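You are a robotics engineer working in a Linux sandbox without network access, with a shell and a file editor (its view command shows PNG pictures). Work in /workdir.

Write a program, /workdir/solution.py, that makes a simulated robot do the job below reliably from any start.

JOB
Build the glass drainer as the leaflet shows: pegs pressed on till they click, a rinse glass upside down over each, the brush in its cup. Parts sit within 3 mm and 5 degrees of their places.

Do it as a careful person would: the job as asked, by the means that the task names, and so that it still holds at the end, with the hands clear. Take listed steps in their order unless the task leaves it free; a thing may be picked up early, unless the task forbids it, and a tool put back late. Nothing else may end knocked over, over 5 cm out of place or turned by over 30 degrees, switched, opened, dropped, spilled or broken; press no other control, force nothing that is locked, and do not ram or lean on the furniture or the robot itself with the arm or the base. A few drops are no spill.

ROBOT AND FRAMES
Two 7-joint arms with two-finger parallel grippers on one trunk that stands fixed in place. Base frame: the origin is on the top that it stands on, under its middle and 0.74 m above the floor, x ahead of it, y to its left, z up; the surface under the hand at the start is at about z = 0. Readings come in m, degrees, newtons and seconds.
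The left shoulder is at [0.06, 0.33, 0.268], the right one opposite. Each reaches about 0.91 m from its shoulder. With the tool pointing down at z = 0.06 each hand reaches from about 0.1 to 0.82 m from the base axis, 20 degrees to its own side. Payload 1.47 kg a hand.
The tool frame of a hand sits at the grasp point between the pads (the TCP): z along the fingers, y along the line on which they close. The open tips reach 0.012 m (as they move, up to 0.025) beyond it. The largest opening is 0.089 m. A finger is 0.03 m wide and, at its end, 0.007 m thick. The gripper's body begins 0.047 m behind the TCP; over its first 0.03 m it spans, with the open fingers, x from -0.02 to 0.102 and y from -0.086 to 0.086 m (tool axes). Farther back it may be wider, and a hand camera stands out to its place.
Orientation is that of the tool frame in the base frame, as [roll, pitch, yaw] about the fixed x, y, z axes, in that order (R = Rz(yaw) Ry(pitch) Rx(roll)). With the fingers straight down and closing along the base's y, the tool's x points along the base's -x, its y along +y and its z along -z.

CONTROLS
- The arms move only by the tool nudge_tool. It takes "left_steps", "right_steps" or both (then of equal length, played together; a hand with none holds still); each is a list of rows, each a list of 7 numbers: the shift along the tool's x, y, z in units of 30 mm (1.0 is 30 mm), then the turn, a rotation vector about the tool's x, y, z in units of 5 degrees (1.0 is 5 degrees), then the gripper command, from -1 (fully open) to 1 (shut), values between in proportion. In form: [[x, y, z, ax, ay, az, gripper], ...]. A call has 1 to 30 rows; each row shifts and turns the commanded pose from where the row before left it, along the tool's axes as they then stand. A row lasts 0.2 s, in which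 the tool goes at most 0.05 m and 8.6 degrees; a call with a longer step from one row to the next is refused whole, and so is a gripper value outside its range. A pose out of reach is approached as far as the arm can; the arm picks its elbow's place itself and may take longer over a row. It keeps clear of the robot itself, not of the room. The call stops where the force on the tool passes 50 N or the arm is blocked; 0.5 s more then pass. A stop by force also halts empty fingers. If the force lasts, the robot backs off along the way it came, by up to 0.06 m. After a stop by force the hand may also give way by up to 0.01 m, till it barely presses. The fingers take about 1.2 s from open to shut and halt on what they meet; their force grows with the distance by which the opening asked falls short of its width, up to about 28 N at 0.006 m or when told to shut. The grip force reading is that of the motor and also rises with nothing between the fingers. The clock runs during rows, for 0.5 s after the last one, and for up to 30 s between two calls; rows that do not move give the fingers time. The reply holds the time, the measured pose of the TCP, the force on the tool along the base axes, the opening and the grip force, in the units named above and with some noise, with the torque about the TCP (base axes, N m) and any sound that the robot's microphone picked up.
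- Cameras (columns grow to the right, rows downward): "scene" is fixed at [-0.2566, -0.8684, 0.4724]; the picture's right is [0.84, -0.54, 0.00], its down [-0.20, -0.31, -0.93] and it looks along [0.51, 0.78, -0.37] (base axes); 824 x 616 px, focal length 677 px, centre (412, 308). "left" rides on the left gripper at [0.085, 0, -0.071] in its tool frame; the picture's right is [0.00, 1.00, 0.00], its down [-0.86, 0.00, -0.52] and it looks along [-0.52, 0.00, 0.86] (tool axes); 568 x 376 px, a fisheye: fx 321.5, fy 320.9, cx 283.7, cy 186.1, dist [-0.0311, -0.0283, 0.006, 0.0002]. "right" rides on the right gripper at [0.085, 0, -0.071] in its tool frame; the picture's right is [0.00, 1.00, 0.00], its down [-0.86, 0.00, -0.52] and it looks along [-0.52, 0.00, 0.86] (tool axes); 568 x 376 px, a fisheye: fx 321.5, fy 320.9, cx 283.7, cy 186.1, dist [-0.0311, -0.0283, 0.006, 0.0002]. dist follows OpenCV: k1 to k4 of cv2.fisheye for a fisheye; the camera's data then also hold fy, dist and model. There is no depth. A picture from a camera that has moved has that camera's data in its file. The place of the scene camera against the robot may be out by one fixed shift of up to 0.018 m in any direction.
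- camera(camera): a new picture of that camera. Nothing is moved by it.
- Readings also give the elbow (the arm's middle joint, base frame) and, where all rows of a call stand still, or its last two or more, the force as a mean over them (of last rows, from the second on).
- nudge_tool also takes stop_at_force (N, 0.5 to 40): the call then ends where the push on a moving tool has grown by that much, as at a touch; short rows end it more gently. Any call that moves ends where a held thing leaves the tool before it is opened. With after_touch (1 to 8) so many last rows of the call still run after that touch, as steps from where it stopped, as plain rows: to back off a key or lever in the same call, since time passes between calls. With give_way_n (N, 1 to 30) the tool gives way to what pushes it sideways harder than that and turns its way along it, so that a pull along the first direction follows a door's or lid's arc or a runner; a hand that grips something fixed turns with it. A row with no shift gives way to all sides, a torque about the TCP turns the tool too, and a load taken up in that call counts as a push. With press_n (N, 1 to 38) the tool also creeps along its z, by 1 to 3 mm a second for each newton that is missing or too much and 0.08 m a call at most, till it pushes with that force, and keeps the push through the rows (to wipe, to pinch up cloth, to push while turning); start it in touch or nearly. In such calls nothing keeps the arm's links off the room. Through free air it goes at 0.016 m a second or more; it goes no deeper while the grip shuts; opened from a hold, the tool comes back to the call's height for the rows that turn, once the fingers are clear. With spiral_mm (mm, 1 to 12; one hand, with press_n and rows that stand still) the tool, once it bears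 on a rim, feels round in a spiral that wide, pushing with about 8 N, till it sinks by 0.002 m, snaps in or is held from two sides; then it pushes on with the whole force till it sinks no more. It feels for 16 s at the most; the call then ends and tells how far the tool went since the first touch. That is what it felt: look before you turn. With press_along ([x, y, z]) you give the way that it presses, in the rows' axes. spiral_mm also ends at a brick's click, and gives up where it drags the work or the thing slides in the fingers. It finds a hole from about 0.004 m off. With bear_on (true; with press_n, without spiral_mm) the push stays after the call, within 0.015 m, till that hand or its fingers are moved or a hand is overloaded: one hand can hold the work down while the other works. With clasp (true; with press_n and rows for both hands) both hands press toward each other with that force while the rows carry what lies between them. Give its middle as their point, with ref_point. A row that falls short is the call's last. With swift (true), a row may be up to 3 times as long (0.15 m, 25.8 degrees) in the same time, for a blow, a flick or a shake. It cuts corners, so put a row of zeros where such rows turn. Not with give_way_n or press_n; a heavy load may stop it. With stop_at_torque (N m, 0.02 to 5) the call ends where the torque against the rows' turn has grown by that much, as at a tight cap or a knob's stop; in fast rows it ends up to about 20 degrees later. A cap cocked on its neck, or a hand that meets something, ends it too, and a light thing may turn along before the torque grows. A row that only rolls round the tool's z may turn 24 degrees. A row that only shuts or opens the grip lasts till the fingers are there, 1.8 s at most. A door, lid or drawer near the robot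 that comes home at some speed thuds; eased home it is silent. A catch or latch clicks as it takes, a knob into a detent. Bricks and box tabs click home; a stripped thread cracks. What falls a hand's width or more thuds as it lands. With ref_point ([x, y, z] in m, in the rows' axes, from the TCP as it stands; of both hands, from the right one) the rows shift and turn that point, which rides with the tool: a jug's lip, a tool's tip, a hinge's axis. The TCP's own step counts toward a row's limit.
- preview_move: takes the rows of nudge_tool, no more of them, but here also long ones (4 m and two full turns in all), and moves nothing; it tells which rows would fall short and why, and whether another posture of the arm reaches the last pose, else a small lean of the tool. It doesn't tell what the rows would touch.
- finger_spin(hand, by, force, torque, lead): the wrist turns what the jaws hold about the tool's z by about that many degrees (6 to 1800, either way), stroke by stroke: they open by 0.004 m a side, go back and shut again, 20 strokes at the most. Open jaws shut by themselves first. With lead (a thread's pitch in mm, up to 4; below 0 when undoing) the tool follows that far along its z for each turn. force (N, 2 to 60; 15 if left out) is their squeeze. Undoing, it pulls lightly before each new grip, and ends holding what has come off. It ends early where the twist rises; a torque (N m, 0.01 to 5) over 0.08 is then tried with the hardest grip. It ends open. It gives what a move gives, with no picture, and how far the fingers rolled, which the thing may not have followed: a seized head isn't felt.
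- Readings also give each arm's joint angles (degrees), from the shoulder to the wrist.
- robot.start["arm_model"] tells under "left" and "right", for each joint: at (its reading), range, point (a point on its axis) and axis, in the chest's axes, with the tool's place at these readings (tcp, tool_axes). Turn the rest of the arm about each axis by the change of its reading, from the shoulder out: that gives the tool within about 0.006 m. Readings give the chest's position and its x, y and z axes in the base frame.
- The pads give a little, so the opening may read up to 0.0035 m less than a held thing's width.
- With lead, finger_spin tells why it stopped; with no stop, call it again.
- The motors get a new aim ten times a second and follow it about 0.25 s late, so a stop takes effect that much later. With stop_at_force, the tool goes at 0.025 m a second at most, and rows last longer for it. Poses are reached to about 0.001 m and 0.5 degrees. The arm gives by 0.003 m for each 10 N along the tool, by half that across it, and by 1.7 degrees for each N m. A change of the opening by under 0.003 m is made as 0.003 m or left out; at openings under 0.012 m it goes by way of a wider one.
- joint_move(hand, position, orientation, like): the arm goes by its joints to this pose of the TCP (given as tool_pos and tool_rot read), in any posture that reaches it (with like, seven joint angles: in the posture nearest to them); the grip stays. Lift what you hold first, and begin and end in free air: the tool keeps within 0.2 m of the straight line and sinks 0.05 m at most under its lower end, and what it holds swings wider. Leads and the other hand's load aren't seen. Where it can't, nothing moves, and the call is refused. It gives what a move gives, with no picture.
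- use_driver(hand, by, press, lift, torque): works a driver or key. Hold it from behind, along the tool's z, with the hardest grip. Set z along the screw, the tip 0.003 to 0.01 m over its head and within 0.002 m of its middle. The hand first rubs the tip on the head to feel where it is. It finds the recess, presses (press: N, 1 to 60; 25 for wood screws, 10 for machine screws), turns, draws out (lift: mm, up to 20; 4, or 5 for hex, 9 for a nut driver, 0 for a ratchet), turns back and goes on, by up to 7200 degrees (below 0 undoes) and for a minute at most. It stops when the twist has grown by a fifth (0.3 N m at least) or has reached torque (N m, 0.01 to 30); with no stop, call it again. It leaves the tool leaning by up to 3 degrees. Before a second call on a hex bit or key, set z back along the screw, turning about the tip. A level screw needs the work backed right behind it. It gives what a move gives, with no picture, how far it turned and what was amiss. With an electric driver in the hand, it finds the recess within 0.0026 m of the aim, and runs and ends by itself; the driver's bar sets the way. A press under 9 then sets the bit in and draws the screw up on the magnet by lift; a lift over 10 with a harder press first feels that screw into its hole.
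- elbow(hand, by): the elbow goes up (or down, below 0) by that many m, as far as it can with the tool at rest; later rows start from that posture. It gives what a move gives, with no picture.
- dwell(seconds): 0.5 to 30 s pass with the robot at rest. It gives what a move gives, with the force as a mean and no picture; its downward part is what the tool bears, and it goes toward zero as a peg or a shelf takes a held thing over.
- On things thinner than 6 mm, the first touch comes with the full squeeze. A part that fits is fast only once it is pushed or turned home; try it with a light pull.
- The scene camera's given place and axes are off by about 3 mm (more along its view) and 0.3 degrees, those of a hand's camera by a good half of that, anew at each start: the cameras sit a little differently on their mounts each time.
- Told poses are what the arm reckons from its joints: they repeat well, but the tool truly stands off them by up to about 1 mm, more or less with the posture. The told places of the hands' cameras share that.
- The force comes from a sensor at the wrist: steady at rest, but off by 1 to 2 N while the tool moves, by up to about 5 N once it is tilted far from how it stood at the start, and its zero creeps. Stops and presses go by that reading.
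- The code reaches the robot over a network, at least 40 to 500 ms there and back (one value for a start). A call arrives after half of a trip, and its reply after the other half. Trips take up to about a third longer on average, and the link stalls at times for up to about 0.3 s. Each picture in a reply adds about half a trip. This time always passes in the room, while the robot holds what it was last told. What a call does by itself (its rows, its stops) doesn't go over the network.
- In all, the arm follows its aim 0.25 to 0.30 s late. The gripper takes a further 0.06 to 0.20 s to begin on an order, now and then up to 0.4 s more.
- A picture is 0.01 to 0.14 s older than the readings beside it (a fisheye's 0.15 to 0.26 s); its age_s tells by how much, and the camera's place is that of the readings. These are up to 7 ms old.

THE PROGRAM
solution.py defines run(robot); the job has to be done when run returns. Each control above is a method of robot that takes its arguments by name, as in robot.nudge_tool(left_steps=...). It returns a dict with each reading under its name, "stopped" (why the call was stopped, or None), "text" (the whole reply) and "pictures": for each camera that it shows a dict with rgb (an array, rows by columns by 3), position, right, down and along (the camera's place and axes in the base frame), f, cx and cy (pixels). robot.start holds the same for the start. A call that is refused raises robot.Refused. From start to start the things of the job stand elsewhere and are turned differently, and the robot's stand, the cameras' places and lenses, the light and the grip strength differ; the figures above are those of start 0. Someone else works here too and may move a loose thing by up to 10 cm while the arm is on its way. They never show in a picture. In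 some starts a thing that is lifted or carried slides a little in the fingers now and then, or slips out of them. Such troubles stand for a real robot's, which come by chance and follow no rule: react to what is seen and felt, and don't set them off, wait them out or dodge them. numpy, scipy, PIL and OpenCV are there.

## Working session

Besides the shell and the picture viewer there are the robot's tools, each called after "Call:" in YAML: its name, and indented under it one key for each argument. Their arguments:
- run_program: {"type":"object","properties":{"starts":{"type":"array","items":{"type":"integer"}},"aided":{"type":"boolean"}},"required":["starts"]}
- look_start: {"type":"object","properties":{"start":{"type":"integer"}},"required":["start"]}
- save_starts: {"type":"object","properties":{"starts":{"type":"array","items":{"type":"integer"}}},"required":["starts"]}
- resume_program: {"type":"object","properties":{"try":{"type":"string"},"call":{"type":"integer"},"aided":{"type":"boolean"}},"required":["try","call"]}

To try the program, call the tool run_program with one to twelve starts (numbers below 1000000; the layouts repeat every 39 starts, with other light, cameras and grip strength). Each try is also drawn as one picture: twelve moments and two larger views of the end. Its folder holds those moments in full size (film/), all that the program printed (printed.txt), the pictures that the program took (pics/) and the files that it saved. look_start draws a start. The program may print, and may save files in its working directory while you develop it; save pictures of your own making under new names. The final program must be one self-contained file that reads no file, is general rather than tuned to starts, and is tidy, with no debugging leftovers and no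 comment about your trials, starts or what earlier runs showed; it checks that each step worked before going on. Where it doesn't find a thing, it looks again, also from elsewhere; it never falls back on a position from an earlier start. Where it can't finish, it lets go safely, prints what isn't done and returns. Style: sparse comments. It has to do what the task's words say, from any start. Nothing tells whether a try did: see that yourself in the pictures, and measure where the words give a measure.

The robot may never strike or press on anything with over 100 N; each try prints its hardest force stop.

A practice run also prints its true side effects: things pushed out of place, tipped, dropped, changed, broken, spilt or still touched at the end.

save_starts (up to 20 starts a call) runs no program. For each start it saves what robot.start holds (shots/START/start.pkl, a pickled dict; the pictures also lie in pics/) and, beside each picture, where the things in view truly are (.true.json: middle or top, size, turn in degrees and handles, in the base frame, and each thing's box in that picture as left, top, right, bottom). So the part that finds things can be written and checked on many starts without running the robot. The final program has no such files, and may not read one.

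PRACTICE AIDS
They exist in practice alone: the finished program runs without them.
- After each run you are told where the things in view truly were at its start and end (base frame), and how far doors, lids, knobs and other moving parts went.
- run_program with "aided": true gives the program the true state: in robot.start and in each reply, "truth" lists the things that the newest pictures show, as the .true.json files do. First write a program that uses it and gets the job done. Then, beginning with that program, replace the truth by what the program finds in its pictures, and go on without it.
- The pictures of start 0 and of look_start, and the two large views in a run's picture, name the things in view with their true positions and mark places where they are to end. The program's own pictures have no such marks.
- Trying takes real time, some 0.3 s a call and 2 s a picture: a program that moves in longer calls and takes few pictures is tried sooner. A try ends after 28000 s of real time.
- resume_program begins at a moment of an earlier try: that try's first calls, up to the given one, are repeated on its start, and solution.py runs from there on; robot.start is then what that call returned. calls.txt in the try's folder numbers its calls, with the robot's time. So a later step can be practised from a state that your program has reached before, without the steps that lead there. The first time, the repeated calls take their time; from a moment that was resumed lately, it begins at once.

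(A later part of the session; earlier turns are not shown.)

```bash
cd /workdir; cat src/30_parts.py src/40_space.py
```

```text
# ---------------------------------------------------------------- the kit (m; origins at the foot's middle)

BASE_TOP, PAN_FLOOR, PAN_X = 0.022, 0.0035, -0.022
PINS, PIN_TOP = (-0.092, -0.022, 0.048), 0.046
CUP_X, CUP_TOP = 0.1125, 0.048
LEAFLET = pose([0, -0.02, 0.1325]) @ turn(0, 60)


def box(x, y, z0, z1, bevel=0.0):
    corners = np.array(list(itertools.product((-1, 1), repeat=3)))
    halves = np.array([x, y, (z1 - z0) / 2]) - bevel * (1 - np.eye(3))
    return np.unique((corners * halves[:, None]).reshape(-1, 3), axis=0) + (z0 + z1) / 2 * Z


def lathe(*profile, x=0.0):
    a = np.linspace(0, 2 * np.pi, 32, endpoint=False)
    return np.concatenate([np.stack([x + r * np.cos(a), r * np.sin(a), z + 0 * a], 1) for z, r in profile])


class Piece:
    """A convex piece of a thing as the cameras see it, or a hole in it."""

    def __init__(self, colour, points, hole=False):
        hull = ConvexHull(points)
        self.colour, self.points, self.hole = colour, points, hole
        self.centre = points.mean(0)
        self.radius = norm(points - self.centre, axis=1).max()
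        self.planes = hull.equations
        face, corner = np.nonzero(hull.neighbors > np.arange(len(hull.neighbors))[:, None])
        self.faces = np.array([face, hull.neighbors[face, corner]])
        self.edges = points[[hull.simplices[face, (corner + i) % 3] for i in (1, 2)]]
        ends = np.cumsum(norm(self.edges[0] - self.edges[1], axis=1))
        a, b = self.edges[:, np.searchsorted(ends, np.linspace(0, ends[-1], 32))]
        share = np.resize([0, 0.5, 1, 0.25, 0, 1, 0.75], (32, 1))
        self.inner = self.centre + 0.86 * (a + share * (b - a) - self.centre)

    def outline(self, eye, spacing):
        """Points of the outline seen from the eye, and the way out at each."""
        facing = self.planes[:, :3] @ eye + self.planes[:, 3] > 0
        a, b = self.edges[:, facing[self.faces[0]] != facing[self.faces[1]]]
        lengths = norm(np.cross(b - a, unit(a - eye)), axis=1)
        ends = np.cumsum(lengths)
        at = np.arange(0.5 * spacing, lengths.sum(), spacing)
        k = np.searchsorted(ends, at)
        points = b[k] + (a - b)[k] * ((ends[k] - at) / lengths[k])[:, None]
        out = unit(np.cross((b - a)[k], points - eye))
        return points, out * np.sign(((points - self.centre) * out).sum(1))[:, None] * (-1 if self.hole else 1)

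    def met(self, eye, rays):
        """At what multiple of each ray from the eye the piece is met; infinite where it is missed."""
        at = np.full(len(rays), np.inf)
        near = norm(np.cross(unit(rays), self.centre - eye), axis=1) < self.radius
        slope = rays[near] @ self.planes[:, :3].T + 1e-12
        t = -(self.planes[:, :3] @ eye + self.planes[:, 3]) / slope
        enter, leave = np.where(slope < 0, t, 0).max(1), np.where(slope > 0, t, np.inf).min(1)
        at[near] = np.where(enter < leave, enter, np.inf)
        return at


SHAPES = {
    "base": [Piece("cream", box(0.136, 0.0483, 0.003, BASE_TOP, 0.0012)),
             Piece("pale", lathe((BASE_TOP, 0.0175), (CUP_TOP, 0.0175), x=CUP_X))],
    "pan": [Piece("teal", box(0.108, 0.0422, 0, 0.017))]
           + [Piece("teal", lathe((0.0015, 0.0056), (0.002, 0.0056), x=x - PAN_X), hole=True) for x in PINS],
    "peg": [Piece("pale", lathe((0, 0.02), (0.003, 0.0202), (0.021, 0.009))),
            Piece("pale", lathe((0.021, 0.0089), (0.052, 0.0086), (0.055, 0.007), (0.056, 0.005)))],
    "glass": [Piece("green", lathe((0, 0.022), (0.002, 0.0238), (0.0723, 0.0284)))],
    "brush": [Piece("pale", lathe((0.072, 0.012), (0.078, 0.016), (0.112, 0.016), (0.120, 0.010))),
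              Piece("tan", lathe((0, 0.011), (0.004, 0.0125), (0.062, 0.0128)))],
    "leaflet": [Piece("solid", apply(LEAFLET, box(0.21, 0.153, -0.002, 0.002))),
                Piece("solid", box(0.21, 0.096, 0, 0.003))],
}

# Solids that the arms keep off: pose, half sizes, and the radius added round the z axis.
SOLIDS = {
    "base": [(pose([0, 0, 0.011]), (0.136, 0.048, 0.011), 0), (pose([CUP_X, 0, 0.03]), (0, 0, 0.018), 0.018),
             (pose([PAN_X, 0, 0.03]), (0.07, 0, 0.018), 0.005)],
    "pan": [(pose([0, 0, 0.0085]), (0.108, 0.042, 0.0085), 0)],
    "peg": [(pose([0, 0, 0.008]), (0, 0, 0.008), 0.0195), (pose([0, 0, 0.036]), (0, 0, 0.02), 0.009)],
    "glass": [(pose([0, 0, 0.015]), (0, 0, 0.015), 0.0255), (pose([0, 0, 0.051]), (0, 0, 0.021), 0.0285)],
    "brush": [(pose([0, 0, 0.06]), (0, 0, 0.06), 0.016)],
    "leaflet": [(LEAFLET, (0.212, 0.155, 0.005), 0), (pose([0, 0.05, 0.08]), (0.21, 0.05, 0.08), 0),
                (pose([0, 0, 0.002]), (0.21, 0.096, 0.002), 0)],
    "trunk": [(pose([0, 0, 0.045]), (0, 0, 0.045), 0.052), (pose([-0.015, 0, 0.105]), (0.1, 0.035, 0.02), 0),
              (pose([-0.086, 0, 0.44]) @ turn(1, -14.3), (0, 0, 0.36), 0.026), (pose([-0.125, -0.005, 0.825]), (0.07, 0.06, 0.055), 0)],
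    "pedestal": [(pose([0, 0, 0.08]), (0, 0, 0.08), 0.049), (pose([0, 0, 0.005]), (0, 0, 0.005), 0.064),
                 (pose([-0.07, 0, 0.035]), (0.04, 0.028, 0.022), 0)],
}

# Balls (x, y, z, radius) that stand for a thing while it is carried.
BALLS = {
    "pan": np.array([(x, y, 0.0085, 0.013) for x in np.linspace(-0.099, 0.099, 7) for y in (-0.033, 0, 0.033)]),
    "peg": np.array([(0, 0, 0.006, 0.02), (0, 0, 0.03, 0.011), (0, 0, 0.048, 0.011)]),
    "glass": np.array([(0, 0, 0.014, 0.027), (0, 0, 0.036, 0.028), (0, 0, 0.06, 0.031)]),
    "brush": np.array([(0, 0, z, 0.017) for z in np.linspace(0.008, 0.11, 6)]),
}
MIDDLE = {"base": 0.009, "pan": 0.0085, "peg": 0.028, "glass": 0.036, "brush": 0.06, "leaflet": 0.13}

# The ways in which a thing can rest on the bench, as its lean in degrees.
RESTS = {"base": (0,), "leaflet": (0,), "pan": (0,), "peg": (102.5, 0), "glass": (0, 180, 86), "brush": (0, 88)}

# Where the parts go, in the base's frame and in the leaflet's order.
SEATS = {
    "pan": [pose([PAN_X, 0, BASE_TOP])],
    "peg": [pose([x, 0, BASE_TOP + PAN_FLOOR]) for x in PINS],
    "glass": [pose([x, 0, BASE_TOP + PAN_FLOOR + 0.072]) @ DOWN for x in PINS],
    "brush": [pose([CUP_X, 0, BASE_TOP])],
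}


def lowest(kind, T):
    return min((piece.points @ T[2, :3]).min() for piece in SHAPES[kind]) + T[2, 3]


def resting(kind, tilt, xy=(0, 0), yaw=0.0):
    """Pose of a thing that rests on the bench with its middle over xy."""
    T = turn(2, yaw) @ turn(1, tilt) @ pose([0, 0, -MIDDLE[kind]])
    return pose([xy[0], xy[1], -lowest(kind, T) if tilt else MIDDLE[kind]]) @ T


class Thing:
    def __init__(self, kind, T):
        self.kind, self.T, self.seat = kind, T, None

    @property
    def middle(self):
        return apply(self.T, MIDDLE[self.kind] * Z)

    @property
    def rest(self):
        return min(RESTS[self.kind], key=lambda tilt: abs(tilt - lean(self.T)))

    @property
    def has_heading(self):
        return self.kind in ("leaflet", "base", "pan") or self.rest not in (0, 180)


# ---------------------------------------------------------------- grips

FULL_OPENING = 0.089


def tip_reach(opening):
    """How far the fingertips stand beyond the TCP."""
    return np.sqrt(0.055 ** 2 - (opening / 2 - 0.009) ** 2) - 0.030


class Grip:
    """The tool's pose in a part's frame, the width held, the opening to come with and a cost."""

    def __init__(self, tips, width, opening, cost):
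        self.T = tips @ pose(-tip_reach(width) * Z)
        self.width, self.opening, self.cost = width, opening, cost


def end_grips(at, facing, width, opening, tilts):
    """Grips along a round part's axis; a tilt above 0 lifts the hand camera."""
    return [Grip(pose(at * Z) @ facing @ turn(1, -t), width, opening, abs(t) / 20) for t in tilts]


def side_grips(kind, tilt, at, height, width, opening, tilts, cost=0.0):
    """Grips across a lying part, the fingers' lowest corner at this height over the bench."""
    T = resting(kind, tilt)
    found = []
    for t, yaw in itertools.product(tilts, (0, 180)):
        tips = turn(1, t) @ turn(2, yaw) @ DOWN
        tips[:3, 3] = apply(T, at * Z)[0] - 0.004 * np.sin(rad(t)), 0, height + 0.0145 * abs(np.sin(rad(t)))
        found.append(Grip(inv(T) @ tips, width, opening, cost + abs(t) / 60))
    return found


def pan_grips():
    found = []
    for t, yaw in itertools.product((0, 15, -15, 30, -30), (0, 180)):
        lift = 0.0145 * abs(np.sin(rad(t)))
        facing = turn(2, yaw) @ DOWN @ turn(1, -t)
        for x in (0, -0.03, 0.03):
            cost = abs(t) / 15 + abs(x) * 40
            found.append(Grip(pose([x, 0, 0.002 + lift]) @ facing, 0.084, FULL_OPENING, cost))
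    return found


GRIPS = {
    ("pan", 0): pan_grips(),
    ("peg", 0): end_grips(0.026, DOWN, 0.017, 0.045, (0,)) + end_grips(0.032, DOWN, 0.017, 0.045, (15, -15, 25)),
    ("peg", 102.5): side_grips("peg", 102.5, 0.042, 0.0015, 0.017, 0.04, (35, 25, 15, 0, -15, 45, 55))
                    + side_grips("peg", 102.5, 0.002, 0.006, 0.04, 0.056, (0, 20, -20), 4)
                    + [Grip(pose([0.005, 0, 0.028]) @ turn(1, 90) @ turn(2, a), 0.056, 0.074, 6) for a in (90, -90)],
    ("glass", 0): end_grips(0.048, DOWN, 0.056, 0.08, (0,)) + end_grips(0.053, DOWN, 0.056, 0.08, (15, -15, 30, -30)),
    ("glass", 180): end_grips(0.028, np.eye(4), 0.05, 0.074, (0,))
                    + end_grips(0.023, np.eye(4), 0.05, 0.074, (15, -15, 25, -25)),
    ("glass", 86): side_grips("glass", 86, 0.056, 0.014, 0.056, 0.08, (0, 20, -20))
                   + side_grips("glass", 86, 0.02, 0.012, 0.051, 0.068, (0, 20, -20), 4),
    ("brush", 0): end_grips(0.088, DOWN, 0.032, 0.06, (0,)) + end_grips(0.092, DOWN, 0.032, 0.06, (15, -15, 30, -30, 45)),
    ("brush", 88): side_grips("brush", 88, 0.04, 0.003, 0.026, 0.05, (0, 20, -20))
                   + side_grips("brush", 88, 0.09, 0.004, 0.032, 0.05, (0, 20, -20), 4),
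}


# ---------------------------------------------------------------- the robot's shape and free space

# Capsules of the right arm (link, end, end, radius); the left arm is its mirror image.
CAPSULES = [
    (0, (0, 0, -0.08), (0, -0.012, 0), 0.051), (0, (0, 0.03, 0), (0, 0.03, 0), 0.05),
    (1, (0, 0, 0.075), (0, -0.11, 0.075), 0.051), (1, (0, -0.11, 0.035), (0, -0.11, 0), 0.049),
    (1, (0, -0.15, 0), (0, -0.19, 0), 0.048),
    (2, (0.017, 0.004, -0.067), (0.0525, 0.012, 0), 0.048), (2, (0.0525, -0.03, 0), (0.0525, -0.03, 0), 0.047),
    (3, (0, 0, 0.075), (0.0775, -0.07, 0.075), 0.047), (3, (0.0775, -0.07, 0.037), (0.0775, -0.07, 0), 0.046),
    (3, (0.0775, -0.105, 0), (0.0775, -0.175, 0), 0.044),
    (4, (0, 0, -0.135), (0, 0.06, -0.06), 0.04), (4, (0, 0.06, -0.03), (0, 0.06, 0), 0.039),
    (5, (0, 0, -0.02), (0, 0, 0.02), 0.041), (5, (0.04, 0, 0), (0.08, -0.004, 0), 0.042),
    (5, (0.076, 0.04, 0), (0.076, 0.075, 0), 0.041),
]
PALM = np.array([(0, y, -0.07, 0.03) for y in (-0.03, 0, 0.03)]
                + [(0, y, z, r) for y in (-0.02, 0.02) for z, r in ((-0.1, 0.038), (-0.13, 0.041))]
                + [(0, y, -0.16, 0.015) for y in (-0.042, 0.042)]
                + [(-0.045, 0, z, 0.023) for z in (-0.094, -0.111)]
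                + [(0.092, 0, -0.083, 0.023), (0.066, 0, -0.104, 0.013), (0.046, 0, -0.117, 0.013)])


def arm_balls(hand):
    links, balls = [], []
    for link, a, b, radius in CAPSULES:
        mirror = np.ones(3)
        mirror[1 + link % 2] = -1 if hand == "left" else 1
        for p in np.linspace(a, b, 1 + int(np.ceil(norm(np.subtract(a, b)) / 0.042))):
            links.append(link)
            balls.append([*(p * mirror), radius])
    return np.array(links), np.array(balls)


ARM_BALLS = {hand: arm_balls(hand) for hand in HANDS}


def hand_balls(opening):
    y, tip = opening / 2, tip_reach(opening)
    finger = [(x, y + 0.0035, tip - back, 0.0045) for x in (-0.011, 0, 0.011) for back in (0.0045, 0.016)]
    finger += [(x, y + 0.006, tip - 0.03, 0.007) for x in (-0.009, 0.009)]
    finger += [(0, y + 0.016, tip - 0.052, 0.016), (0, y + 0.03, tip - 0.064, 0.013),
               (0, y / 2 + 0.04, tip / 2 - 0.079, 0.013)]
    return np.concatenate([PALM, finger, np.array(finger) * (1, -1, 1, 1)])


def move_balls(T, balls):
    """Balls (m, 4) placed by the poses T (n, 4, 4): (n, m, 4)."""
    centres = balls[:, :3] @ T[:, :3, :3].swapaxes(1, 2) + T[:, None, :3, 3]
    return np.concatenate([centres, np.broadcast_to(balls[:, 3:], centres.shape[:2] + (1,))], 2)


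def link_balls(hand, links):
    index, balls = ARM_BALLS[hand]
    frames = links[:, index]
    centres = np.einsum("nmij,mj->nmi", frames[..., :3, :3], balls[:, :3]) + frames[..., :3, 3]
    return np.concatenate([centres, np.broadcast_to(balls[:, 3:], centres.shape[:2] + (1,))], 2)


def body_balls(hand, q, tool_balls):
    links = link_poses(hand, q)
    return np.concatenate([link_balls(hand, links), move_balls(links[:, 6], tool_balls)], 1)


def ball_gaps(a, b):
    """Gaps between each ball of a (..., m, 4) and each of b (..., k, 4)."""
    pa, pb = a[..., :3], b[..., :3]
    squares = (pa ** 2).sum(-1)[..., None] + (pb ** 2).sum(-1)[..., None, :] - 2 * pa @ pb.swapaxes(-1, -2)
    return np.sqrt(np.maximum(squares, 0)) - a[..., 3:] - b[..., None, :, 3]


class Solids:
    def __init__(self, things):
        items = [(inv(thing.T @ T), half, radius) for thing in things for T, half, radius in SOLIDS[thing.kind]]
        self.rows = np.concatenate([T[:3] for T, _, _ in items]).astype(np.float32)
        self.half = np.array([half for _, half, _ in items], np.float32)
        self.radius = np.array([radius for _, _, radius in items], np.float32)

    def distance(self, points):
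        local = points.astype(np.float32) @ self.rows[:, :3].T + self.rows[:, 3]
        out = abs(local.reshape(points.shape[:-1] + (-1, 3))) - self.half
        wide = np.hypot(np.maximum(out[..., 0], 0), np.maximum(out[..., 1], 0)) - self.radius
        return np.hypot(np.maximum(wide, 0), np.maximum(out[..., 2], 0)).min(-1)


FIXTURES = [Thing("trunk", np.eye(4))] + [Thing("pedestal", pose(SHOULDER[h] * (1, 1, 0))) for h in HANDS]
FIXED = Solids(FIXTURES)
FIXTURE_BALLS = np.array([(*SHOULDER[h][:2], z, 0.055) for h in HANDS for z in (0.01, 0.05, 0.1, 0.15)]
                         + [(0, 0, z, 0.055) for z in (0.02, 0.06)]
                         + [(x, 0, 0.105, 0.04) for x in np.linspace(-0.1, 0.07, 5)]
                         + [(0.026 - 0.255 * z, 0, z, 0.028) for z in np.arange(0.14, 0.7, 0.03)])


class Space:
    """How much room one arm has, with a given opening and load, among the things and the other arm."""

    def __init__(self, world, hand, opening, load=None, skip=(), neighbour=None):
        self.world, self.hand = world, hand
        self.fingers = hand_balls(opening)
        self.load = np.zeros((0, 4)) if load is None else load
        self.solids = Solids(FIXTURES + [t for t in world.things if t not in skip])
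        if neighbour is None:
            neighbour = np.array([(*(SHOULDER[other(hand)] + z * Z), 0.06) for z in np.arange(-0.08, 0.25, 0.04)])
        self.neighbour = neighbour

    def gaps(self, balls):
        near = np.minimum(self.solids.distance(balls[..., :3]), self.world.beyond(balls[..., :3])) - balls[..., 3]
        return np.minimum(near, ball_gaps(balls, self.neighbour).min(-1))

    def hand_room(self, T):
        """Room round the hand alone. Fingertips may come down to the bench; the robot keeps well off its own body."""
        balls = move_balls(T, self.fingers)
        over = balls[..., 2] - balls[..., 3]
        over += np.where((balls[..., 3] < 0.005) & (over > -0.001), 0.05, 0.002)
        own = np.maximum(FIXED.distance(balls[..., :3]) - balls[..., 3] - 0.03, 0.006)
        return np.min([self.gaps(balls), over, own], 0).min(1)

    def arm_room(self, links):
        """Room round the links, and between the hand and its own arm."""
        index = ARM_BALLS[self.hand][0]
        arm = link_balls(self.hand, links)
        outer = arm[:, index >= 1]
        room = np.minimum(self.gaps(outer[:, 2:]).min(1), (outer[..., 2] - outer[..., 3]).min(1))
        tool = move_balls(links[:, 6], np.concatenate([self.fingers[self.fingers[:, 3] > 0.006], self.load]))
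        room = np.minimum(room, ball_gaps(arm[:, index <= 3], tool).min((1, 2)))
        room = np.minimum(room, ball_gaps(arm[:, index == 4], tool).min((1, 2)) + 0.012)
        room = np.minimum(room, ball_gaps(arm[:, index <= 1], arm[:, index >= 4]).min((1, 2)))
        room = np.minimum(room, ball_gaps(arm[:, index == 0], arm[:, index == 3]).min((1, 2)))
        return np.minimum(room, ball_gaps(arm[:, index <= 1], self.neighbour).min((1, 2)))

    def room(self, q):
        """Room round everything that moves in free air; a load also has to stay over the bench."""
        links = link_poses(self.hand, q)
        balls = move_balls(links[:, 6], np.concatenate([self.fingers, self.load]))
        room = np.minimum(self.gaps(balls), balls[..., 2] - balls[..., 3]).min(1)
        if len(self.load):
            room = np.minimum(room, self.world.inside(balls[:, -1, :3]))
        return np.minimum(room, self.arm_room(links))
```

```bash
cd /workdir; cat src/50_plan.py src/55_ways.py
```

```text
# ---------------------------------------------------------------- planning

HAND_ROOM, ARM_ROOM, TRAVEL_ROOM, TRAVEL_HEIGHT = 0.005, 0.016, 0.026, 0.135
JOINT_PACE = np.array([1.0, 1.0, 0.8, 0.8, 0.5, 0.5, 0.25])


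def strain(q):
    """Cost of postures: low for an elbow that is up, with all joints well inside their ranges."""
    edge = np.minimum(q - Q_MIN, Q_MAX - q)
    cost = (np.maximum(0, 1 - edge / rad(25)) ** 2).sum(-1) * 1.5
    cost += 0.5 * q[..., 2] ** 2 + 0.15 * q[..., 4] ** 2 + 0.6 * np.maximum(0, -q[..., 1] - 0.5) ** 2
    cost += 1.5 * np.maximum(0, abs(q[..., 0]) - 1.7) ** 2
    return cost + 1.5 * np.maximum(0, 1 - abs(q[..., 5]) / rad(30)) ** 2 + 1.0 * (q[..., 5] < 0)


def effort(a, b):
    return norm((a - b) * JOINT_PACE, axis=-1)


def untried(world, hand, q):
    """Whether the postures differ from all that the arm has failed to reach."""
    failed = np.array([posture for h, posture in world.refused if h == hand]).reshape(-1, 7)
    return (effort(q[:, None], failed) > 0.3).all(1)


class Reach:
    """A tool pose, the hover pose from which a straight move gets there, and the postures at both."""

    def __init__(self, index, T, hover, q, q_hover, cost):
        self.index, self.T, self.hover, self.q, self.q_hover, self.cost = index, T, hover, q, q_hover, cost


def reaches(space, T, back, costs=0.0, near=None, count=1):
    """The best few ways to reach any of the tool poses T, each coming from T shifted by back."""
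    back, costs = np.broadcast_to(back, (len(T), 3)), np.broadcast_to(costs, len(T))
    stages = (0.25, 0.5, 0.75, 1.0) if back.any() else ()
    index = np.nonzero(norm(T[:, :3, 3] - 0.247 * T[:, :3, 2] - SHOULDER[space.hand], axis=1) < 0.735)[0]
    if not len(index):
        return []
    room = np.min([space.hand_room(pose(back[index] * s) @ T[index]) for s in (0, *stages)], 0)
    index, room = index[room > HAND_ROOM], room[room > HAND_ROOM]
    n, q = postures(space.hand, T[index])
    cost = costs[index[n]] + strain(q) + 2.5 * np.maximum(0, 1 - room[n] / 0.03) ** 2
    if near is not None:
        cost += 0.25 * effort(q, near)
    order = np.argsort(cost)
    order = order[(cost[order] < 9) & untried(space.world, space.hand, q[order])]
    found, used = [], np.zeros(len(T), bool)
    while len(order) and len(found) < count:
        batch, order = order[:120], order[120:]
        room = space.arm_room(link_poses(space.hand, q[batch]))
        batch, room = batch[room > ARM_ROOM], room[room > ARM_ROOM]
        at, good, which = q[batch], np.ones(len(batch), bool), index[n[batch]]
        if not len(batch):
            continue
        for s in stages:
            after, reached = follow(space.hand, at, pose(back[which] * s) @ T[which])
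            room = np.minimum(room, space.arm_room(link_poses(space.hand, after)))
            good &= reached & within_limits(after, 6) & (abs(after - at).max(1) < rad(16))
            at = after
        good &= (room > ARM_ROOM) & (space.room(at) > 0.012)
        total = cost[batch] + 1.5 * np.maximum(0, 1 - room / 0.05) ** 2
        for i in np.argsort(total):
            k = which[i]
            if good[i] and not used[k]:
                used[k] = True
                found.append(Reach(k, T[k], pose(back[k]) @ T[k], q[batch[i]], at[i], total[i]))
        order = order[~used[index[n[order]]]]
    return sorted(found, key=lambda r: r.cost)[:count]


def line(a, b):
    return np.linspace(a, b, 2 + int(effort(a, b) / 0.035))


def route(space, start, goal, rng):
    """Postures to pass on the way from start to goal, above the parts on the bench where it can; or None."""
    def height(q):
        balls = move_balls(tool_pose(space.hand, q), np.concatenate([space.fingers, space.load]))
        return (balls[..., 2] - balls[..., 3]).min(1)

    def free(a, b, floor=0.0):
        q = line(a, b)
        need = np.minimum(ends[0] - 0.002 + 0.08 * effort(q, start), ends[1] - 0.002 + 0.08 * effort(q, goal))
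        need = np.minimum(need, TRAVEL_ROOM)
        parts = (np.s_[len(q) // 8::6], np.s_[:])
        return height(q).min() > floor and all((space.room(q[s]) > need[s]).all() for s in parts)

    def raised(q):
        missing = TRAVEL_HEIGHT - height(q[None])[0]
        for lift in (missing + 0.03, missing, missing / 2) if missing > 0.01 else ():
            up, reached = follow(space.hand, q[None], pose(lift * Z)[None] @ tool_pose(space.hand, q))
            if reached[0] and within_limits(up[0], 6) and free(q, up[0]):
                return up[0]
        return q

    def shortened(path, floor):
        out, i = [] if a is start else [a], 0
        while i < len(path) - 1:
            i = next((j for j in range(len(path) - 1, i + 1, -1) if free(path[i], path[j], floor)), i + 1)
            out.append(path[i])
        return out if b is goal else out + [goal]

    ends = space.room(np.array([start, goal]))
    if gap(*tool_pose(space.hand, np.array([start, goal])))[0] < 0.1 and free(start, goal):
        return [goal]
    a, b = raised(start), raised(goal)
    floor = min(TRAVEL_HEIGHT, *height(np.array([a, b]))) - 0.015
    if free(a, b, floor):
        return shortened([a, b], floor)
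    low, high = Q_MIN + rad(10), Q_MAX - rad(10)
    spread = np.linspace(0.1, 0.6, 400)[:, None] / np.sqrt(JOINT_PACE)
    vias = np.clip(a + (b - a) * rng.uniform(0.2, 0.8, (400, 1)) + rng.normal(size=(400, 7)) * spread, low, high)
    vias = vias[space.room(vias) > TRAVEL_ROOM + 0.01]
    length = effort(vias, a) + effort(vias, b) + 2 * tool_pose(space.hand, vias)[:, 2, 3]
    for via in vias[np.argsort(length)[:60]]:
        if free(a, via, floor) and free(via, b, floor):
            return shortened([a, via, b], floor)
    trees = [([a], [None]), ([b], [None])]
    for i in range(900):
        aim = np.clip((a + b) / 2 + rng.normal(size=7) * (0.5 + i / 600) / np.sqrt(JOINT_PACE), low, high)
        for side, longest in ((i % 2, 0.5), (1 - i % 2, 9.0)):
            nodes, parents = trees[side]
            k = int(np.argmin(effort(np.array(nodes), aim)))
            aim = nodes[k] + (aim - nodes[k]) * min(1, longest / (effort(aim, nodes[k]) + 1e-9))
            if not free(nodes[k], aim, floor / 2):
                break
            nodes.append(aim)
            parents.append(k)
        else:
            halves = []
            for nodes, parents in trees:
                k, half = len(nodes) - 1, []
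                while k is not None:
                    half.append(nodes[k])
                    k = parents[k]
                halves.append(half)
            return shortened(halves[0][::-1] + halves[1][1:], floor / 2)
    return None


def legs(a, b):
    """A joint-space line cut into pieces short enough for joint_move to keep the posture."""
    longest = rad([40, 35, 45, 35, 45, 40, 90] if min(a[5], b[5]) > rad(10) else [16, 16, 20, 16, 24, 20, 40])
    count = max(1, int(np.ceil((abs(b - a) / longest).max())))
    return np.linspace(a, b, count + 1)[1:]

# ---------------------------------------------------------------- ways to get a part to its seat

HOVER = 0.075
UPRIGHT = {"pan": 0, "peg": 0, "glass": 180, "brush": 0}


def symmetries(kind, rest):
    if kind == "pan":
        return turn(2, np.array([0, 180]))
    return turn(2, np.arange(0, 360, 15) if rest in (0, 180) else np.zeros(1))


def load_balls(kind, G):
    """Balls of a part in the tool's frame, where G is the tool's pose in the part's."""
    return move_balls(inv(G)[None], BALLS[kind])[0]


def release_opening(width):
    return min(width + 0.014, FULL_OPENING)


class Way:
    """Who takes a part and how, and what follows: a seat, a hand-over and a seat, or a stop on the bench."""

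    def __init__(self, thing, hand, grip, pick, cost, seat=None, second=None, stop=None):
        self.thing, self.hand, self.grip, self.pick, self.cost = thing, hand, grip, pick, cost
        self.seat, self.second, self.stop = seat, second, stop


class Planner:
    def __init__(self, world):
        self.world = world

    def under(self, kind, T):
        """What a part at this pose covers so closely that the fingers need not keep off it."""
        if kind == "pan":
            return self.world.all("base") if T[2, 3] > 0.01 else []
        return [peg for peg in self.world.all("peg") if kind == "glass" and norm((peg.T - T)[:2, 3]) < 0.012]

    def picks(self, thing, hand, grip, skip=(), near=None, count=1):
        T = thing.T @ symmetries(thing.kind, thing.rest) @ grip.T
        back = HOVER * unit(Z - T[:, :3, 2] * (thing.kind != "pan"))
        space = Space(self.world, hand, grip.opening, skip=(thing, *self.under(thing.kind, thing.T), *skip))
        return reaches(space, T, back, near=near, count=count)

    def placings(self, thing, hand, G, width, seat, skip=(), near=None, count=1):
        T = self.world.base.T @ SEATS[thing.kind][seat] @ symmetries(thing.kind, 0) @ G
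        under = self.under(thing.kind, self.world.base.T @ SEATS[thing.kind][seat])
        space = Space(self.world, hand, release_opening(width), skip=(thing, *under, *skip))
        return reaches(space, T, (0.085 if thing.kind == "glass" else 0.06) * Z, near=near, count=count)

    def meetings(self, thing, giver, G, width, grip, skip=(), count=1):
        """Pairs of reaches at which the other hand can take a part from the giver with this grip."""
        taker, n, rng = other(giver), 1200, np.random.default_rng(0)
        place = rng.uniform((0.2, -0.2, 0.14), (0.48, 0.2, 0.3), (n, 3))
        yaw = heading(SHOULDER[giver] - SHOULDER[taker]) + rng.uniform(-60, 60, n)
        taking = pose(place) @ turn(2, yaw) @ turn(1, rng.uniform(45, 135, n)) @ turn(2, rng.uniform(0, 360, n))
        opening = release_opening(width)
        rolls = [turn(2, heading(G[:3, 1]) - heading(grip.T[:3, 1]) + a) @ grip.T for a in (90, -90)]
        rolls = [S for S in rolls if min(
            ball_gaps(move_balls(G[None], hand_balls(a)), move_balls(S[None], hand_balls(b))).min()
            for a, b in ((width, grip.opening), (width, grip.width), (opening, grip.width))) > 0.004]
        if not rolls:
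            return []
        giving = taking @ inv(np.array(rolls)[np.arange(n) % len(rolls)]) @ G
        cost = 4 * place[:, 2] + 1.0 * (1 - abs(giving[:, 2, 1])) * (1 - giving[:, 2, 2] ** 2)
        for hand, T in ((giver, giving), (taker, taking)):
            index, q = postures(hand, T, 8.0, 15)
            least = np.full(n, np.inf)
            np.minimum.at(least, index, strain(q) + 9 * ~untried(self.world, hand, q))
            cost += least
        skip, found = (thing, *skip), []
        for i in np.argsort(cost)[:120]:
            if not np.isfinite(cost[i]) or len(found) >= count:
                break
            space = Space(self.world, giver, opening, skip=skip)
            for give in reaches(space, giving[i:i + 1], -0.06 * giving[i, :3, 2]):
                arm = link_balls(giver, link_poses(giver, np.array([give.q, give.q_hover]))).reshape(-1, 4)
                space = Space(self.world, taker, grip.opening, skip=skip, neighbour=arm)
                loaded = Space(self.world, giver, width, load_balls(thing.kind, G), skip)
                for take in reaches(space, taking[i:i + 1], -0.07 * taking[i, :3, 2]):
                    if min(space.room(take.q[None])[0], loaded.room(give.q[None])[0]) > TRAVEL_ROOM:
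                        found.append((give, take))
        return found

    def stops(self, thing, hand, G, width, rest, skip=(), near=None, count=4):
        """Ways to set a held part down on a free spot in this rest: (reach, pose of the part)."""
        kind, skip = thing.kind, (thing, *skip)
        spots, room = self.world.spots(skip)
        span = np.array([norm(spots - SHOULDER[h][:2], axis=1) for h in (hand, other(hand))])
        weight = {"glass": 1.0, "pan": 0.5}.get(kind, 0.15)
        cost = 40 * np.maximum(0, 0.12 - room) + 10 * np.maximum(0, abs(span[0] - 0.45) - 0.13)
        cost += 10 * weight * np.maximum(0, abs(span[1] - 0.45) - 0.13)
        cost += 20 * np.maximum(0, 0.2 - spots[:, 0])
        cost[room < (0.13 if kind == "pan" else 0.07)] = np.inf
        space = Space(self.world, hand, release_opening(width), skip=skip)
        found = []
        for _ in range(10):
            k = int(np.argmin(cost))
            if not np.isfinite(cost[k]) or len(found) >= count:
                break
            final = resting(kind, rest, spots[k])
            if rest in (0, 180):
                final = final @ turn(2, -heading(G[:3, 1]) + 90)
            poses, costs = [], []
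            slant = (0, 10, 18) if kind == "peg" and rest == 0 and lean(G @ DOWN) > 40 else (0,)
            for s, yaw in itertools.product(slant, range(0, 360, 15)):
                pivot = pose([*spots[k], 0])
                T = pivot @ turn(2, yaw) @ inv(pivot) @ final
                T = T @ spin(rad(s) * unit(np.cross(-G[:3, 2], Z))) if s else T
                poses.append(pose(-lowest(kind, T) * Z) @ T)
                costs.append(s / 12)
            for reach in reaches(space, np.array(poses) @ G, 0.06 * Z, np.array(costs), near):
                reach.cost += cost[k]
                P = poses[reach.index]
                found.append((reach, resting(kind, rest, spots[k], heading(P[:3, 1]) - 90)))
            cost[norm(spots - spots[k], axis=1) < 0.09] = np.inf
        return sorted(found, key=lambda f: f[0].cost)

    def takings(self, thing, skip):
        found = []
        for hand in HANDS:
            mine = []
            for grip in sorted(GRIPS[thing.kind, thing.rest], key=lambda g: g.cost):
                if len(mine) >= 4 and thing.rest in (0, 180):
                    break
                mine += [Way(thing, hand, grip, r, r.cost + grip.cost) for r in self.picks(thing, hand, grip, skip)]
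            found += mine
        return sorted(found, key=lambda way: way.cost)

    def finish(self, thing, takings, seat, skip):
        """The best way to the seat that needs no stop."""
        kind, found = thing.kind, []
        if thing.rest == UPRIGHT[kind]:
            for way in takings:
                if not found or way.cost + way.grip.cost < min(w.cost for w in found):
                    for put in self.placings(thing, way.hand, way.grip.T, way.grip.width, seat, skip):
                        cost = way.cost + put.cost + way.grip.cost
                        found.append(Way(thing, way.hand, way.grip, way.pick, cost, seat))
        elif kind in ("glass", "brush"):
            for hand in HANDS:
                mine = [way for way in takings if way.hand == hand]
                puts = [(put.cost + 2 * grip.cost, grip) for grip in GRIPS[kind, UPRIGHT[kind]] if mine
                        for put in self.placings(thing, other(hand), grip.T, grip.width, seat, skip)]
                pairs = [(way.cost + cost, way, grip) for way in mine for cost, grip in puts]
                for cost, way, grip in sorted(pairs, key=lambda p: p[0])[:3]:
                    if self.meetings(thing, hand, way.grip.T, way.grip.width, grip, skip):
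                        found.append(Way(thing, hand, way.grip, way.pick, cost, seat, grip))
                        break
        return min(found, key=lambda way: way.cost, default=None)

    def way(self, thing, seat, stops, skip=()):
        """The best way to the seat with this many stops on the bench, or None."""
        takings = self.takings(thing, skip)
        if not stops:
            return self.finish(thing, takings, seat, skip)
        stand = thing.kind == "peg" and thing.rest != 0 and stops == 1
        found = []
        for way in takings[:8 if stand else 3]:
            if found and way.cost > min(w.cost for w in found) - 1:
                break
            rest = 0 if stand else thing.rest
            for put, T in self.stops(thing, way.hand, way.grip.T, way.grip.width, rest, skip, count=2 if stand else 4):
                after = self.way(Thing(thing.kind, T), seat, stops - 1, (thing, *skip))
                if after:
                    cost = way.cost + put.cost + after.cost
                    found.append(Way(thing, way.hand, way.grip, way.pick, cost, stop=(put, T)))
                    break
        return min(found, key=lambda way: way.cost, default=None)

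    def any_way(self, things, seat, skip=(), least=0):
        for stops in range(least, 3):
            ways = [way for way in (self.way(thing, seat, stops, skip) for thing in things) if way]
            if ways:
                return min(ways, key=lambda way: way.cost)
        return None

    def choose(self, kind, seat):
        """The best way to fill a seat; where other parts hem in all that could, a way to move one of those aside."""
        loose = [thing for thing in self.world.things if thing.seat is None and thing.kind in SEATS]
        wanted = [thing for thing in loose if thing.kind == kind]
        place = Thing(kind, self.world.base.T @ SEATS[kind][seat]).middle
        wanted = [thing for thing in wanted if norm(thing.middle - place) < 0.03] or wanted
        way = self.any_way(wanted, seat)
        pairs = [(norm(a.middle - b.middle), a, b) for a in wanted for b in loose if a is not b]
        for distance, thing, neighbour in sorted(pairs, key=lambda pair: pair[0]):
            if not way and distance < 0.2 and self.any_way([thing], seat, (neighbour,)):
                way = self.any_way([neighbour], 0, least=1)
        return way
```

```bash
cd /workdir; cat src/60_view.py src/65_body.py
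```

```text
# ---------------------------------------------------------------- pictures

MOUNT = pose([0.08507, 0, -0.0705]) @ turn(2, 90) @ turn(0, -31.15)
RING = np.stack([np.cos(np.arange(16) * np.pi / 8), np.sin(np.arange(16) * np.pi / 8)], 1)


def sample(image, uv, outside=0.0):
    """The image's values at any array of pixel positions."""
    flat = np.clip(uv.reshape(-1, 2), -9, 9000).astype(np.float32)
    rows = np.resize(flat, (len(flat) // 1000 + 1, 1000, 2))
    out = cv2.remap(image, rows, None, cv2.INTER_LINEAR, borderValue=outside)
    return out.reshape(-1, *image.shape[2:])[:len(flat)].reshape(uv.shape[:-1] + image.shape[2:])


def disc(size):
    return cv2.getStructuringElement(cv2.MORPH_ELLIPSE, (size, size))


def soft(x):
    return np.clip(x + 0.5, 0, 1)


class Camera:
    """A hand camera: its lens, how it sits off its told place, and the chroma in which it shows the bench."""

    def __init__(self, picture):
        self.focal, self.centre = np.array([picture["f"], picture["fy"]]), np.array([picture["cx"], picture["cy"]])
        self.bend = [*picture["dist"][::-1], 1]
        self.error, self.tones = np.eye(4), []
        rows, columns = np.shape(picture["rgb"])[:2]
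        flat = (np.dstack(np.meshgrid(np.arange(columns), np.arange(rows))) - self.centre) / self.focal
        angles = np.linspace(0, 1.35, 200)
        angle = np.interp(norm(flat, axis=2), angles * np.polyval(self.bend, angles ** 2), angles)
        self.rays = np.dstack([unit(flat) * np.sin(angle)[..., None], np.cos(angle)]).astype(np.float32)

    def project(self, p):
        r = np.hypot(p[..., 0], p[..., 1]) + 1e-12
        angle = np.minimum(np.arctan2(r, p[..., 2]), 1.35)
        return p[..., :2] * (angle * np.polyval(self.bend, angle ** 2) / r)[..., None] * self.focal + self.centre

    def tone(self, chroma):
        brown = chroma[(chroma > (0.26, 0.35)).all(1) & (chroma < (0.7, 0.9)).all(1)]
        if len(brown) > 0.04 * len(chroma):
            self.tones.append(np.median(brown, 0))
        return np.median(self.tones or [(0.34, 0.51)], 0).astype(np.float32)


class View:
    """A hand camera's picture as maps of the kit's colours, with the robot's own body masked out."""

    def __init__(self, camera, picture, opening, balls):
        axes = Rotation.from_matrix(np.array([picture[k] for k in ("right", "down", "along")]).T)
        self.camera, self.told = camera, pose(picture["position"], axes.as_matrix())
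        self.rgb = cv2.GaussianBlur(np.asarray(picture["rgb"], np.float32), (0, 0), 0.7)
        log = np.log(cv2.GaussianBlur(self.rgb, (0, 0), 1.0) + 3)
        self.light, self.free = log[..., 1], np.ones(log.shape[:2], np.float32)
        self.free[:2] = self.free[-12:] = self.free[:, :2] = self.free[:, -2:] = 0
        self.mask(balls)
        self.mask(move_balls(self.told[None] @ inv(MOUNT), hand_balls(opening)[len(PALM):] + (0, 0, 0, 0.002))[0])
        chroma = log[..., :2] - log[..., 1:]
        red, yellow = np.moveaxis(chroma - camera.tone(chroma[self.free > 0][::7]), 2, 0)
        # Shade and glare on the bench move its chroma along a line; green is the way off that line.
        green = 0.35 * yellow - red
        solid, vivid = soft((green - 0.075) / 0.08), soft((green + 0.25 * yellow - 0.16) / 0.05)
        teal = soft((-yellow - 0.22) / 0.15) * soft((green - 0.35) / 0.15)
        tan = soft((green - 0.025) / 0.04) * soft((yellow - 0.04) / 0.1) * soft((0.14 - green) / 0.06)
        pale = solid * soft((0.23 - green) / 0.06)
        self.colours = {"solid": solid, "pale": pale, "cream": pale * soft((yellow + 0.3) / 0.08),
                        "green": vivid * (1 - teal), "teal": teal, "tan": tan}

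    @property
    def T(self):
        return self.told @ self.camera.error

    @property
    def eye(self):
        return self.T[:3, 3]

    def project(self, points):
        T = self.T
        return self.camera.project((points - T[:3, 3]) @ T[:3, :3])

    def mask(self, balls):
        for centre, radius in zip(apply(inv(self.T), balls[:, :3]), balls[:, 3]):
            if norm(centre) > 1.05 * radius and unit(centre)[2] > 0.1:
                across = swing(Z, centre)[:3, :2].T * np.tan(np.arcsin(radius / norm(centre)))
                outline = self.camera.project(unit(centre) + RING @ across)
                cv2.fillPoly(self.free, [np.round(outline).astype(np.int32)], 0.0)

    def shows(self, points):
        """Whether the points are in the picture and clear of the robot."""
        return sample(self.free, self.project(points)) > 0.99

    def edges(self, uv, normals, colour, bare, reach):
        """How far along each normal a thing ends, in pixels, and how plainly (0 to 1); bare: maybe against the bench."""
        t, n = np.arange(-reach - 6, reach + 7), np.arange(len(uv))
        at = uv[:, None] + t[:, None] * normals[:, None]
        own, solid, free, rgb = (sample(m, at) for m in (self.colours[colour], self.colours["solid"], self.free, self.rgb))
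        t, free = t[3:-3], free[:, :-6] * free[:, 6:] * (abs(t[3:-3]) <= reach)
        if colour == "tan":
            change = np.log(rgb[:, 1:-5] + 3) - np.log(rgb[:, 5:-1] + 3)
            sharp = norm(change - 0.7 * change.mean(2, keepdims=True), axis=2) / 0.1
            step = np.minimum(sharp, 1) * free
        else:
            own = np.where((bare & (solid.min(1) < 0.3))[:, None], solid, own)
            step, sharp = np.clip(own[:, :-6] - own[:, 6:], 0, 1) * free, 0.3 + own[:, 2:-4] - own[:, 4:-2]
        best = np.argmax(step * sharp / (1 + (t / (1.5 * reach)) ** 2), 1)
        contrast = rgb[n, best] - rgb[n, best + 6]
        slope = np.maximum(0, ((rgb[:, 2:-4] - rgb[:, 4:-2]) * contrast[:, None]).sum(2))
        weight = slope ** 3 * (abs(t - t[best, None]) <= 3) + 1e-6 * (t == t[best, None])
        return weight @ t / weight.sum(1) + 0.25, step[n, best]


# ---------------------------------------------------------------- the bench and what stands on it

CELL = 0.01
CELLS = np.dstack(np.meshgrid(np.arange(-0.9, 1.3, CELL), np.arange(-1.3, 1.3, CELL), [0.0])).reshape(260, -1, 3)
CLUTTER_HEIGHT = 0.28


def cell_of(points):
    return (points[..., :2] - CELLS[0, 0, :2]) / CELL


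def hull_of(points):
    mask = np.zeros(CELLS.shape[:2], np.uint8)
    cv2.fillConvexPoly(mask, cv2.convexHull(np.round(cell_of(points)).astype(np.int32)), 1)
    return mask


def depth_in(mask):
    return cv2.distanceTransform(mask.astype(np.uint8), cv2.DIST_L2, 5) * np.float32(CELL)


class World:
    """The things found so far. The arms stay over the bench seen, and high over whatever else hides it."""

    def __init__(self, balls):
        self.things, self.refused = [], []
        self.wood, self.clear, self.looks = np.zeros((3, *CELLS.shape[:2]))
        self.known = np.zeros(CELLS.shape[:2], bool)
        self.span = np.min([norm(CELLS - SHOULDER[hand] * (1, 1, 0), axis=2) for hand in HANDS], 0)
        stood = balls[:, None, :2] + (balls[:, None, 3:] + 0.02) * RING
        self.stood = np.concatenate([stood.reshape(-1, 2), CELLS[self.span < 0.2, :2]])
        self.update()

    def all(self, kind):
        return [thing for thing in self.things if thing.kind == kind]

    @property
    def base(self):
        return self.all("base")[0]

    @property
    def assembly(self):
        return self.all("base") + [thing for thing in self.things if thing.seat is not None]

    def absorb(self, view):
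        span = norm(CELLS - view.eye, axis=2)
        shown = view.shows(CELLS) & (span < 2.6 * view.eye[2])
        wood = shown & (sample(view.colours["solid"], view.project(CELLS)) < 0.2)
        _, labels, stats, _ = cv2.connectedComponentsWithStats(wood.astype(np.uint8), connectivity=4)
        worth = np.clip((0.95 - span) / 0.3, 0.1, 1)
        wood = worth * (wood & (stats[labels, cv2.CC_STAT_AREA] > 120))
        self.wood += wood
        self.clear += wood
        self.looks += worth * shown

    def backs(self, eye, rays):
        """Whether the rays end on the bench."""
        ends = eye + rays * (eye[2] / np.maximum(-rays[..., 2:], 1e-3))
        return sample(self.bench_depth, cell_of(ends)) > 0.015

    def update(self):
        outline = np.concatenate([CELLS[self.wood > 0, :2], CELLS[self.span < 0.06, :2]])
        bench, open_side = hull_of(outline), []
        for leaflet in self.all("leaflet"):
            open_side = [CELLS[self.span < 0.2, :2] - 0.25 * leaflet.T[:2, 1]]
        room = hull_of(np.concatenate([outline, self.stood, *open_side]))
        self.covered = Solids(FIXTURES + self.things).distance(CELLS + 0.003 * Z) < 0.025
        self.known |= self.covered
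        clutter = (self.wood == 0) & ~self.known & (self.span > 0.17)
        clutter = cv2.morphologyEx((clutter & (room > 0)).astype(np.uint8), cv2.MORPH_OPEN, disc(7))
        self.bench_depth, self.room_depth, self.clutter_gap = depth_in(bench), depth_in(room), depth_in(1 - clutter)

    def beyond(self, points):
        """Distance from the points to the walls and to things that are not of the kit."""
        cells = cell_of(points)
        over = np.hypot(sample(self.clutter_gap, cells), np.maximum(points[..., 2] - CLUTTER_HEIGHT, 0))
        return np.minimum(sample(self.room_depth, cells), over)

    def inside(self, points):
        return sample(self.bench_depth, cell_of(points)) - 0.02

    def spots(self, skip):
        """Places on the bench, and the free room round each."""
        points = CELLS[::2, ::2][self.bench_depth[::2, ::2] > 0.09] + 0.01 * Z
        room = Solids(FIXTURES + [t for t in self.things if t not in skip]).distance(points)
        return points[:, :2], np.minimum(room, self.beyond(points))

    def unexplored(self):
        """How much each cell needs another look."""
        inside = self.bench_depth > 0
        edge = ~inside & (depth_in(~inside) < 0.15)
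        need = inside * ~self.covered * np.maximum(0, 1 - self.clear) + edge * np.maximum(0, 1 - 2 * self.looks)
        return need * (self.span < 0.85)


# ---------------------------------------------------------------- moving the arms

FOLDED = rad([[0, -40, 0, 40, 0, 80, 0], [0, -15, 0, 60, 0, 75, 0], [0, -20, 0, 95, 0, 110, 0]])


class Mishap(Exception):
    pass


class Hold:
    """A part in the fingers: the tool's pose in the part's frame, and the width held."""

    def __init__(self, thing, G, width):
        self.thing, self.G, self.width = thing, G, width


class Body:
    def __init__(self, robot):
        self.robot, self.reply = robot, robot.start
        self.asked = dict.fromkeys(HANDS, FULL_OPENING)
        self.holds, self.exits = dict.fromkeys(HANDS), dict.fromkeys(HANDS)
        self.aims = {hand: self.joints(hand) for hand in HANDS}
        self.snaps, self.loss = 0, None
        self.cameras = {hand: Camera(robot.start["pictures"][hand]) for hand in HANDS}
        self.world = World(np.concatenate([self.balls(hand) for hand in HANDS]))
        self.rng = np.random.default_rng(0)

    def pose(self, hand):
        axes = Rotation.from_euler("xyz", self.reply[f"{hand}_tool_rot"], degrees=True)
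        return pose(self.reply[f"{hand}_tool_pos"], axes.as_matrix())

    def joints(self, hand):
        return from_reading(hand, self.reply[f"{hand}_joint angles"])

    def opening(self, hand):
        return self.reply[f"{hand}_gripper_width"]

    def load(self, hand):
        hold = self.holds[hand]
        return load_balls(hold.thing.kind, hold.G) if hold else np.zeros((0, 4))

    def balls(self, hand, q=None):
        q = self.joints(hand)[None] if q is None else q
        return body_balls(hand, q, np.concatenate([hand_balls(self.opening(hand)), self.load(hand)])).reshape(-1, 4)

    def space(self, hand, alone=False):
        neighbour = None if alone else self.balls(other(hand))
        return Space(self.world, hand, self.opening(hand), self.load(hand), neighbour=neighbour)

    def command(self, control, **arguments):
        """Calls a control, counts the clicks heard and checks the holds; returns why it stopped short, if it did."""
        try:
            self.reply = control(**arguments)
        except self.robot.Refused:
            return "refused"
        self.snaps += any("snap" in row or "click" in row for row in self.reply["text"].splitlines() if "heard" in row)
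        for hand, hold in self.holds.items():
            if hold and self.opening(hand) < hold.width - 0.009:
                self.holds[hand], self.loss = None, self.pose(hand)[:3, 3]
                raise Mishap(f"the {hold.thing.kind} slipped from the {hand} hand")
        return self.reply["stopped"]

    def fail(self, hand, what):
        self.world.refused.append((hand, self.aims[hand]))
        self.rest()
        raise Mishap(f"the {hand} arm {what}")

    def nudge(self, hand, steps, **options):
        grip = float(np.clip(1 - 2 * self.asked[hand] / FULL_OPENING, -1, 1))
        rows = [[*map(float, S[:3, 3] / 0.03), *map(float, deg(rotvec(S)) / 5), grip] for S in steps]
        return self.command(self.robot.nudge_tool, **{f"{hand}_steps": rows}, **options)

    def fingers(self, hand, opening):
        if opening != self.asked[hand]:
            self.asked[hand] = opening
            self.nudge(hand, [np.eye(4)])

    def rest(self, seconds=0.5):
        self.command(self.robot.dwell, seconds=seconds)

    def slide(self, hand, *goals, pace=0.025, **options):
        """Straight moves of the tool; returns why they stopped short, if they did."""
        poses = [self.pose(hand)]
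        for goal in goals:
            distance, angle = gap(poses[-1], goal)
            count = int(np.clip(np.ceil(max(distance / pace, angle / 6)), 1, 30 // len(goals)))
            poses += [between(poses[-1], goal, (i + 1) / count) for i in range(count)]
        return self.nudge(hand, [inv(a) @ b for a, b in zip(poses, poses[1:])], **options)

    def move(self, hand, *goals, **options):
        if self.slide(hand, *goals, **options) or gap(self.pose(hand), goals[-1])[0] > 0.008:
            self.fail(hand, "stopped short")

    def withdraw(self, hand):
        """Takes the hand back out to where it came in from."""
        if self.exits[hand] is not None:
            self.move(hand, between(self.pose(hand), self.exits[hand], 0.15), self.exits[hand])
            self.exits[hand] = None

    def swing_to(self, hand, q, splits=2):
        T = tool_pose(hand, q)
        angles = Rotation.from_matrix(T[:3, :3]).as_euler("xyz", degrees=True)
        stopped = self.command(self.robot.joint_move, hand=hand, position=T[:3, 3].tolist(),
                               orientation=angles.tolist(), like=to_reading(hand, q).tolist())
        if stopped == "refused" and splits:
            return all(self.swing_to(hand, p, splits - 1) for p in ((self.joints(hand) + q) / 2, q))
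        return not stopped and norm(self.balls(hand) - self.balls(hand, q[None]), axis=1).max() < 0.05

    def walk(self, hand, path):
        for goal in path:
            if not all(self.swing_to(hand, q) for q in legs(self.joints(hand), goal)):
                self.fail(hand, "did not get where it was sent")

    def route(self, hand, goal, alone=False):
        return route(self.space(hand, alone), self.joints(hand), goal, self.rng)

    def clear(self, hand, postures, room):
        return ball_gaps(self.balls(hand, np.array(postures)), self.balls(other(hand))).min() > room

    def travel(self, hand, goal, *then):
        """Goes to a posture through free air; the other arm gives way, also for the postures that follow."""
        self.aims[hand] = (goal, *then)[-1]
        path = self.route(hand, goal, alone=True)
        if path:
            swept = np.concatenate([line(a, b)[::3] for a, b in zip([self.joints(hand), *path], path)] + [[goal, *then]])
            if not self.clear(hand, swept, 0.04):
                if not self.holds[other(hand)]:
                    self.park(other(hand), self.balls(hand, swept), self.balls(hand, np.array([goal, *then])))
                path = self.route(hand, goal) if self.clear(hand, [goal], 0.01) else None
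        if not path:
            self.fail(hand, "finds no free way")
        self.walk(hand, path)

    def park(self, hand, swept, needed):
        """Folds an arm away from the balls that the other arm will sweep and needs."""
        now = self.joints(hand)
        q = np.array([(j, *shape[1:6], now[6]) for shape in FOLDED for j in rad(np.arange(-160, 161, 10))])
        room = self.space(hand).room(q)
        balls = self.balls(hand, q).reshape(len(q), -1, 4)[:, 3:-22]
        apart = np.array([(ball_gaps(b, swept).min(), ball_gaps(b, needed).min()) for b in balls])
        cost = 0.25 * effort(q, now) + 30 * np.maximum(0, 0.05 - room)
        cost += (4 * np.maximum(0, 0.2 - apart) + 100 * np.maximum(0, 0.055 - apart)) @ (0.5, 1)
        for i in np.argsort(cost):
            path = room[i] > TRAVEL_ROOM and untried(self.world, hand, q[i:i + 1])[0] and self.route(hand, q[i])
            if path:
                self.aims[hand] = q[i]
                return self.walk(hand, path)

    def picture(self, hand):
        self.rest()
        return self.robot.camera(camera=hand)["pictures"][hand]

    def view(self, hand, picture, mask_load=True):
        links = link_poses(hand, self.joints(hand)[None])
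        balls = [link_balls(hand, links)[0], self.balls(other(hand)), FIXTURE_BALLS]
        balls += [move_balls(links[:, 6], self.load(hand) + (0, 0, 0, 0.003))[0]] * mask_load
        return View(self.cameras[hand], picture, self.opening(hand), np.concatenate(balls))
```

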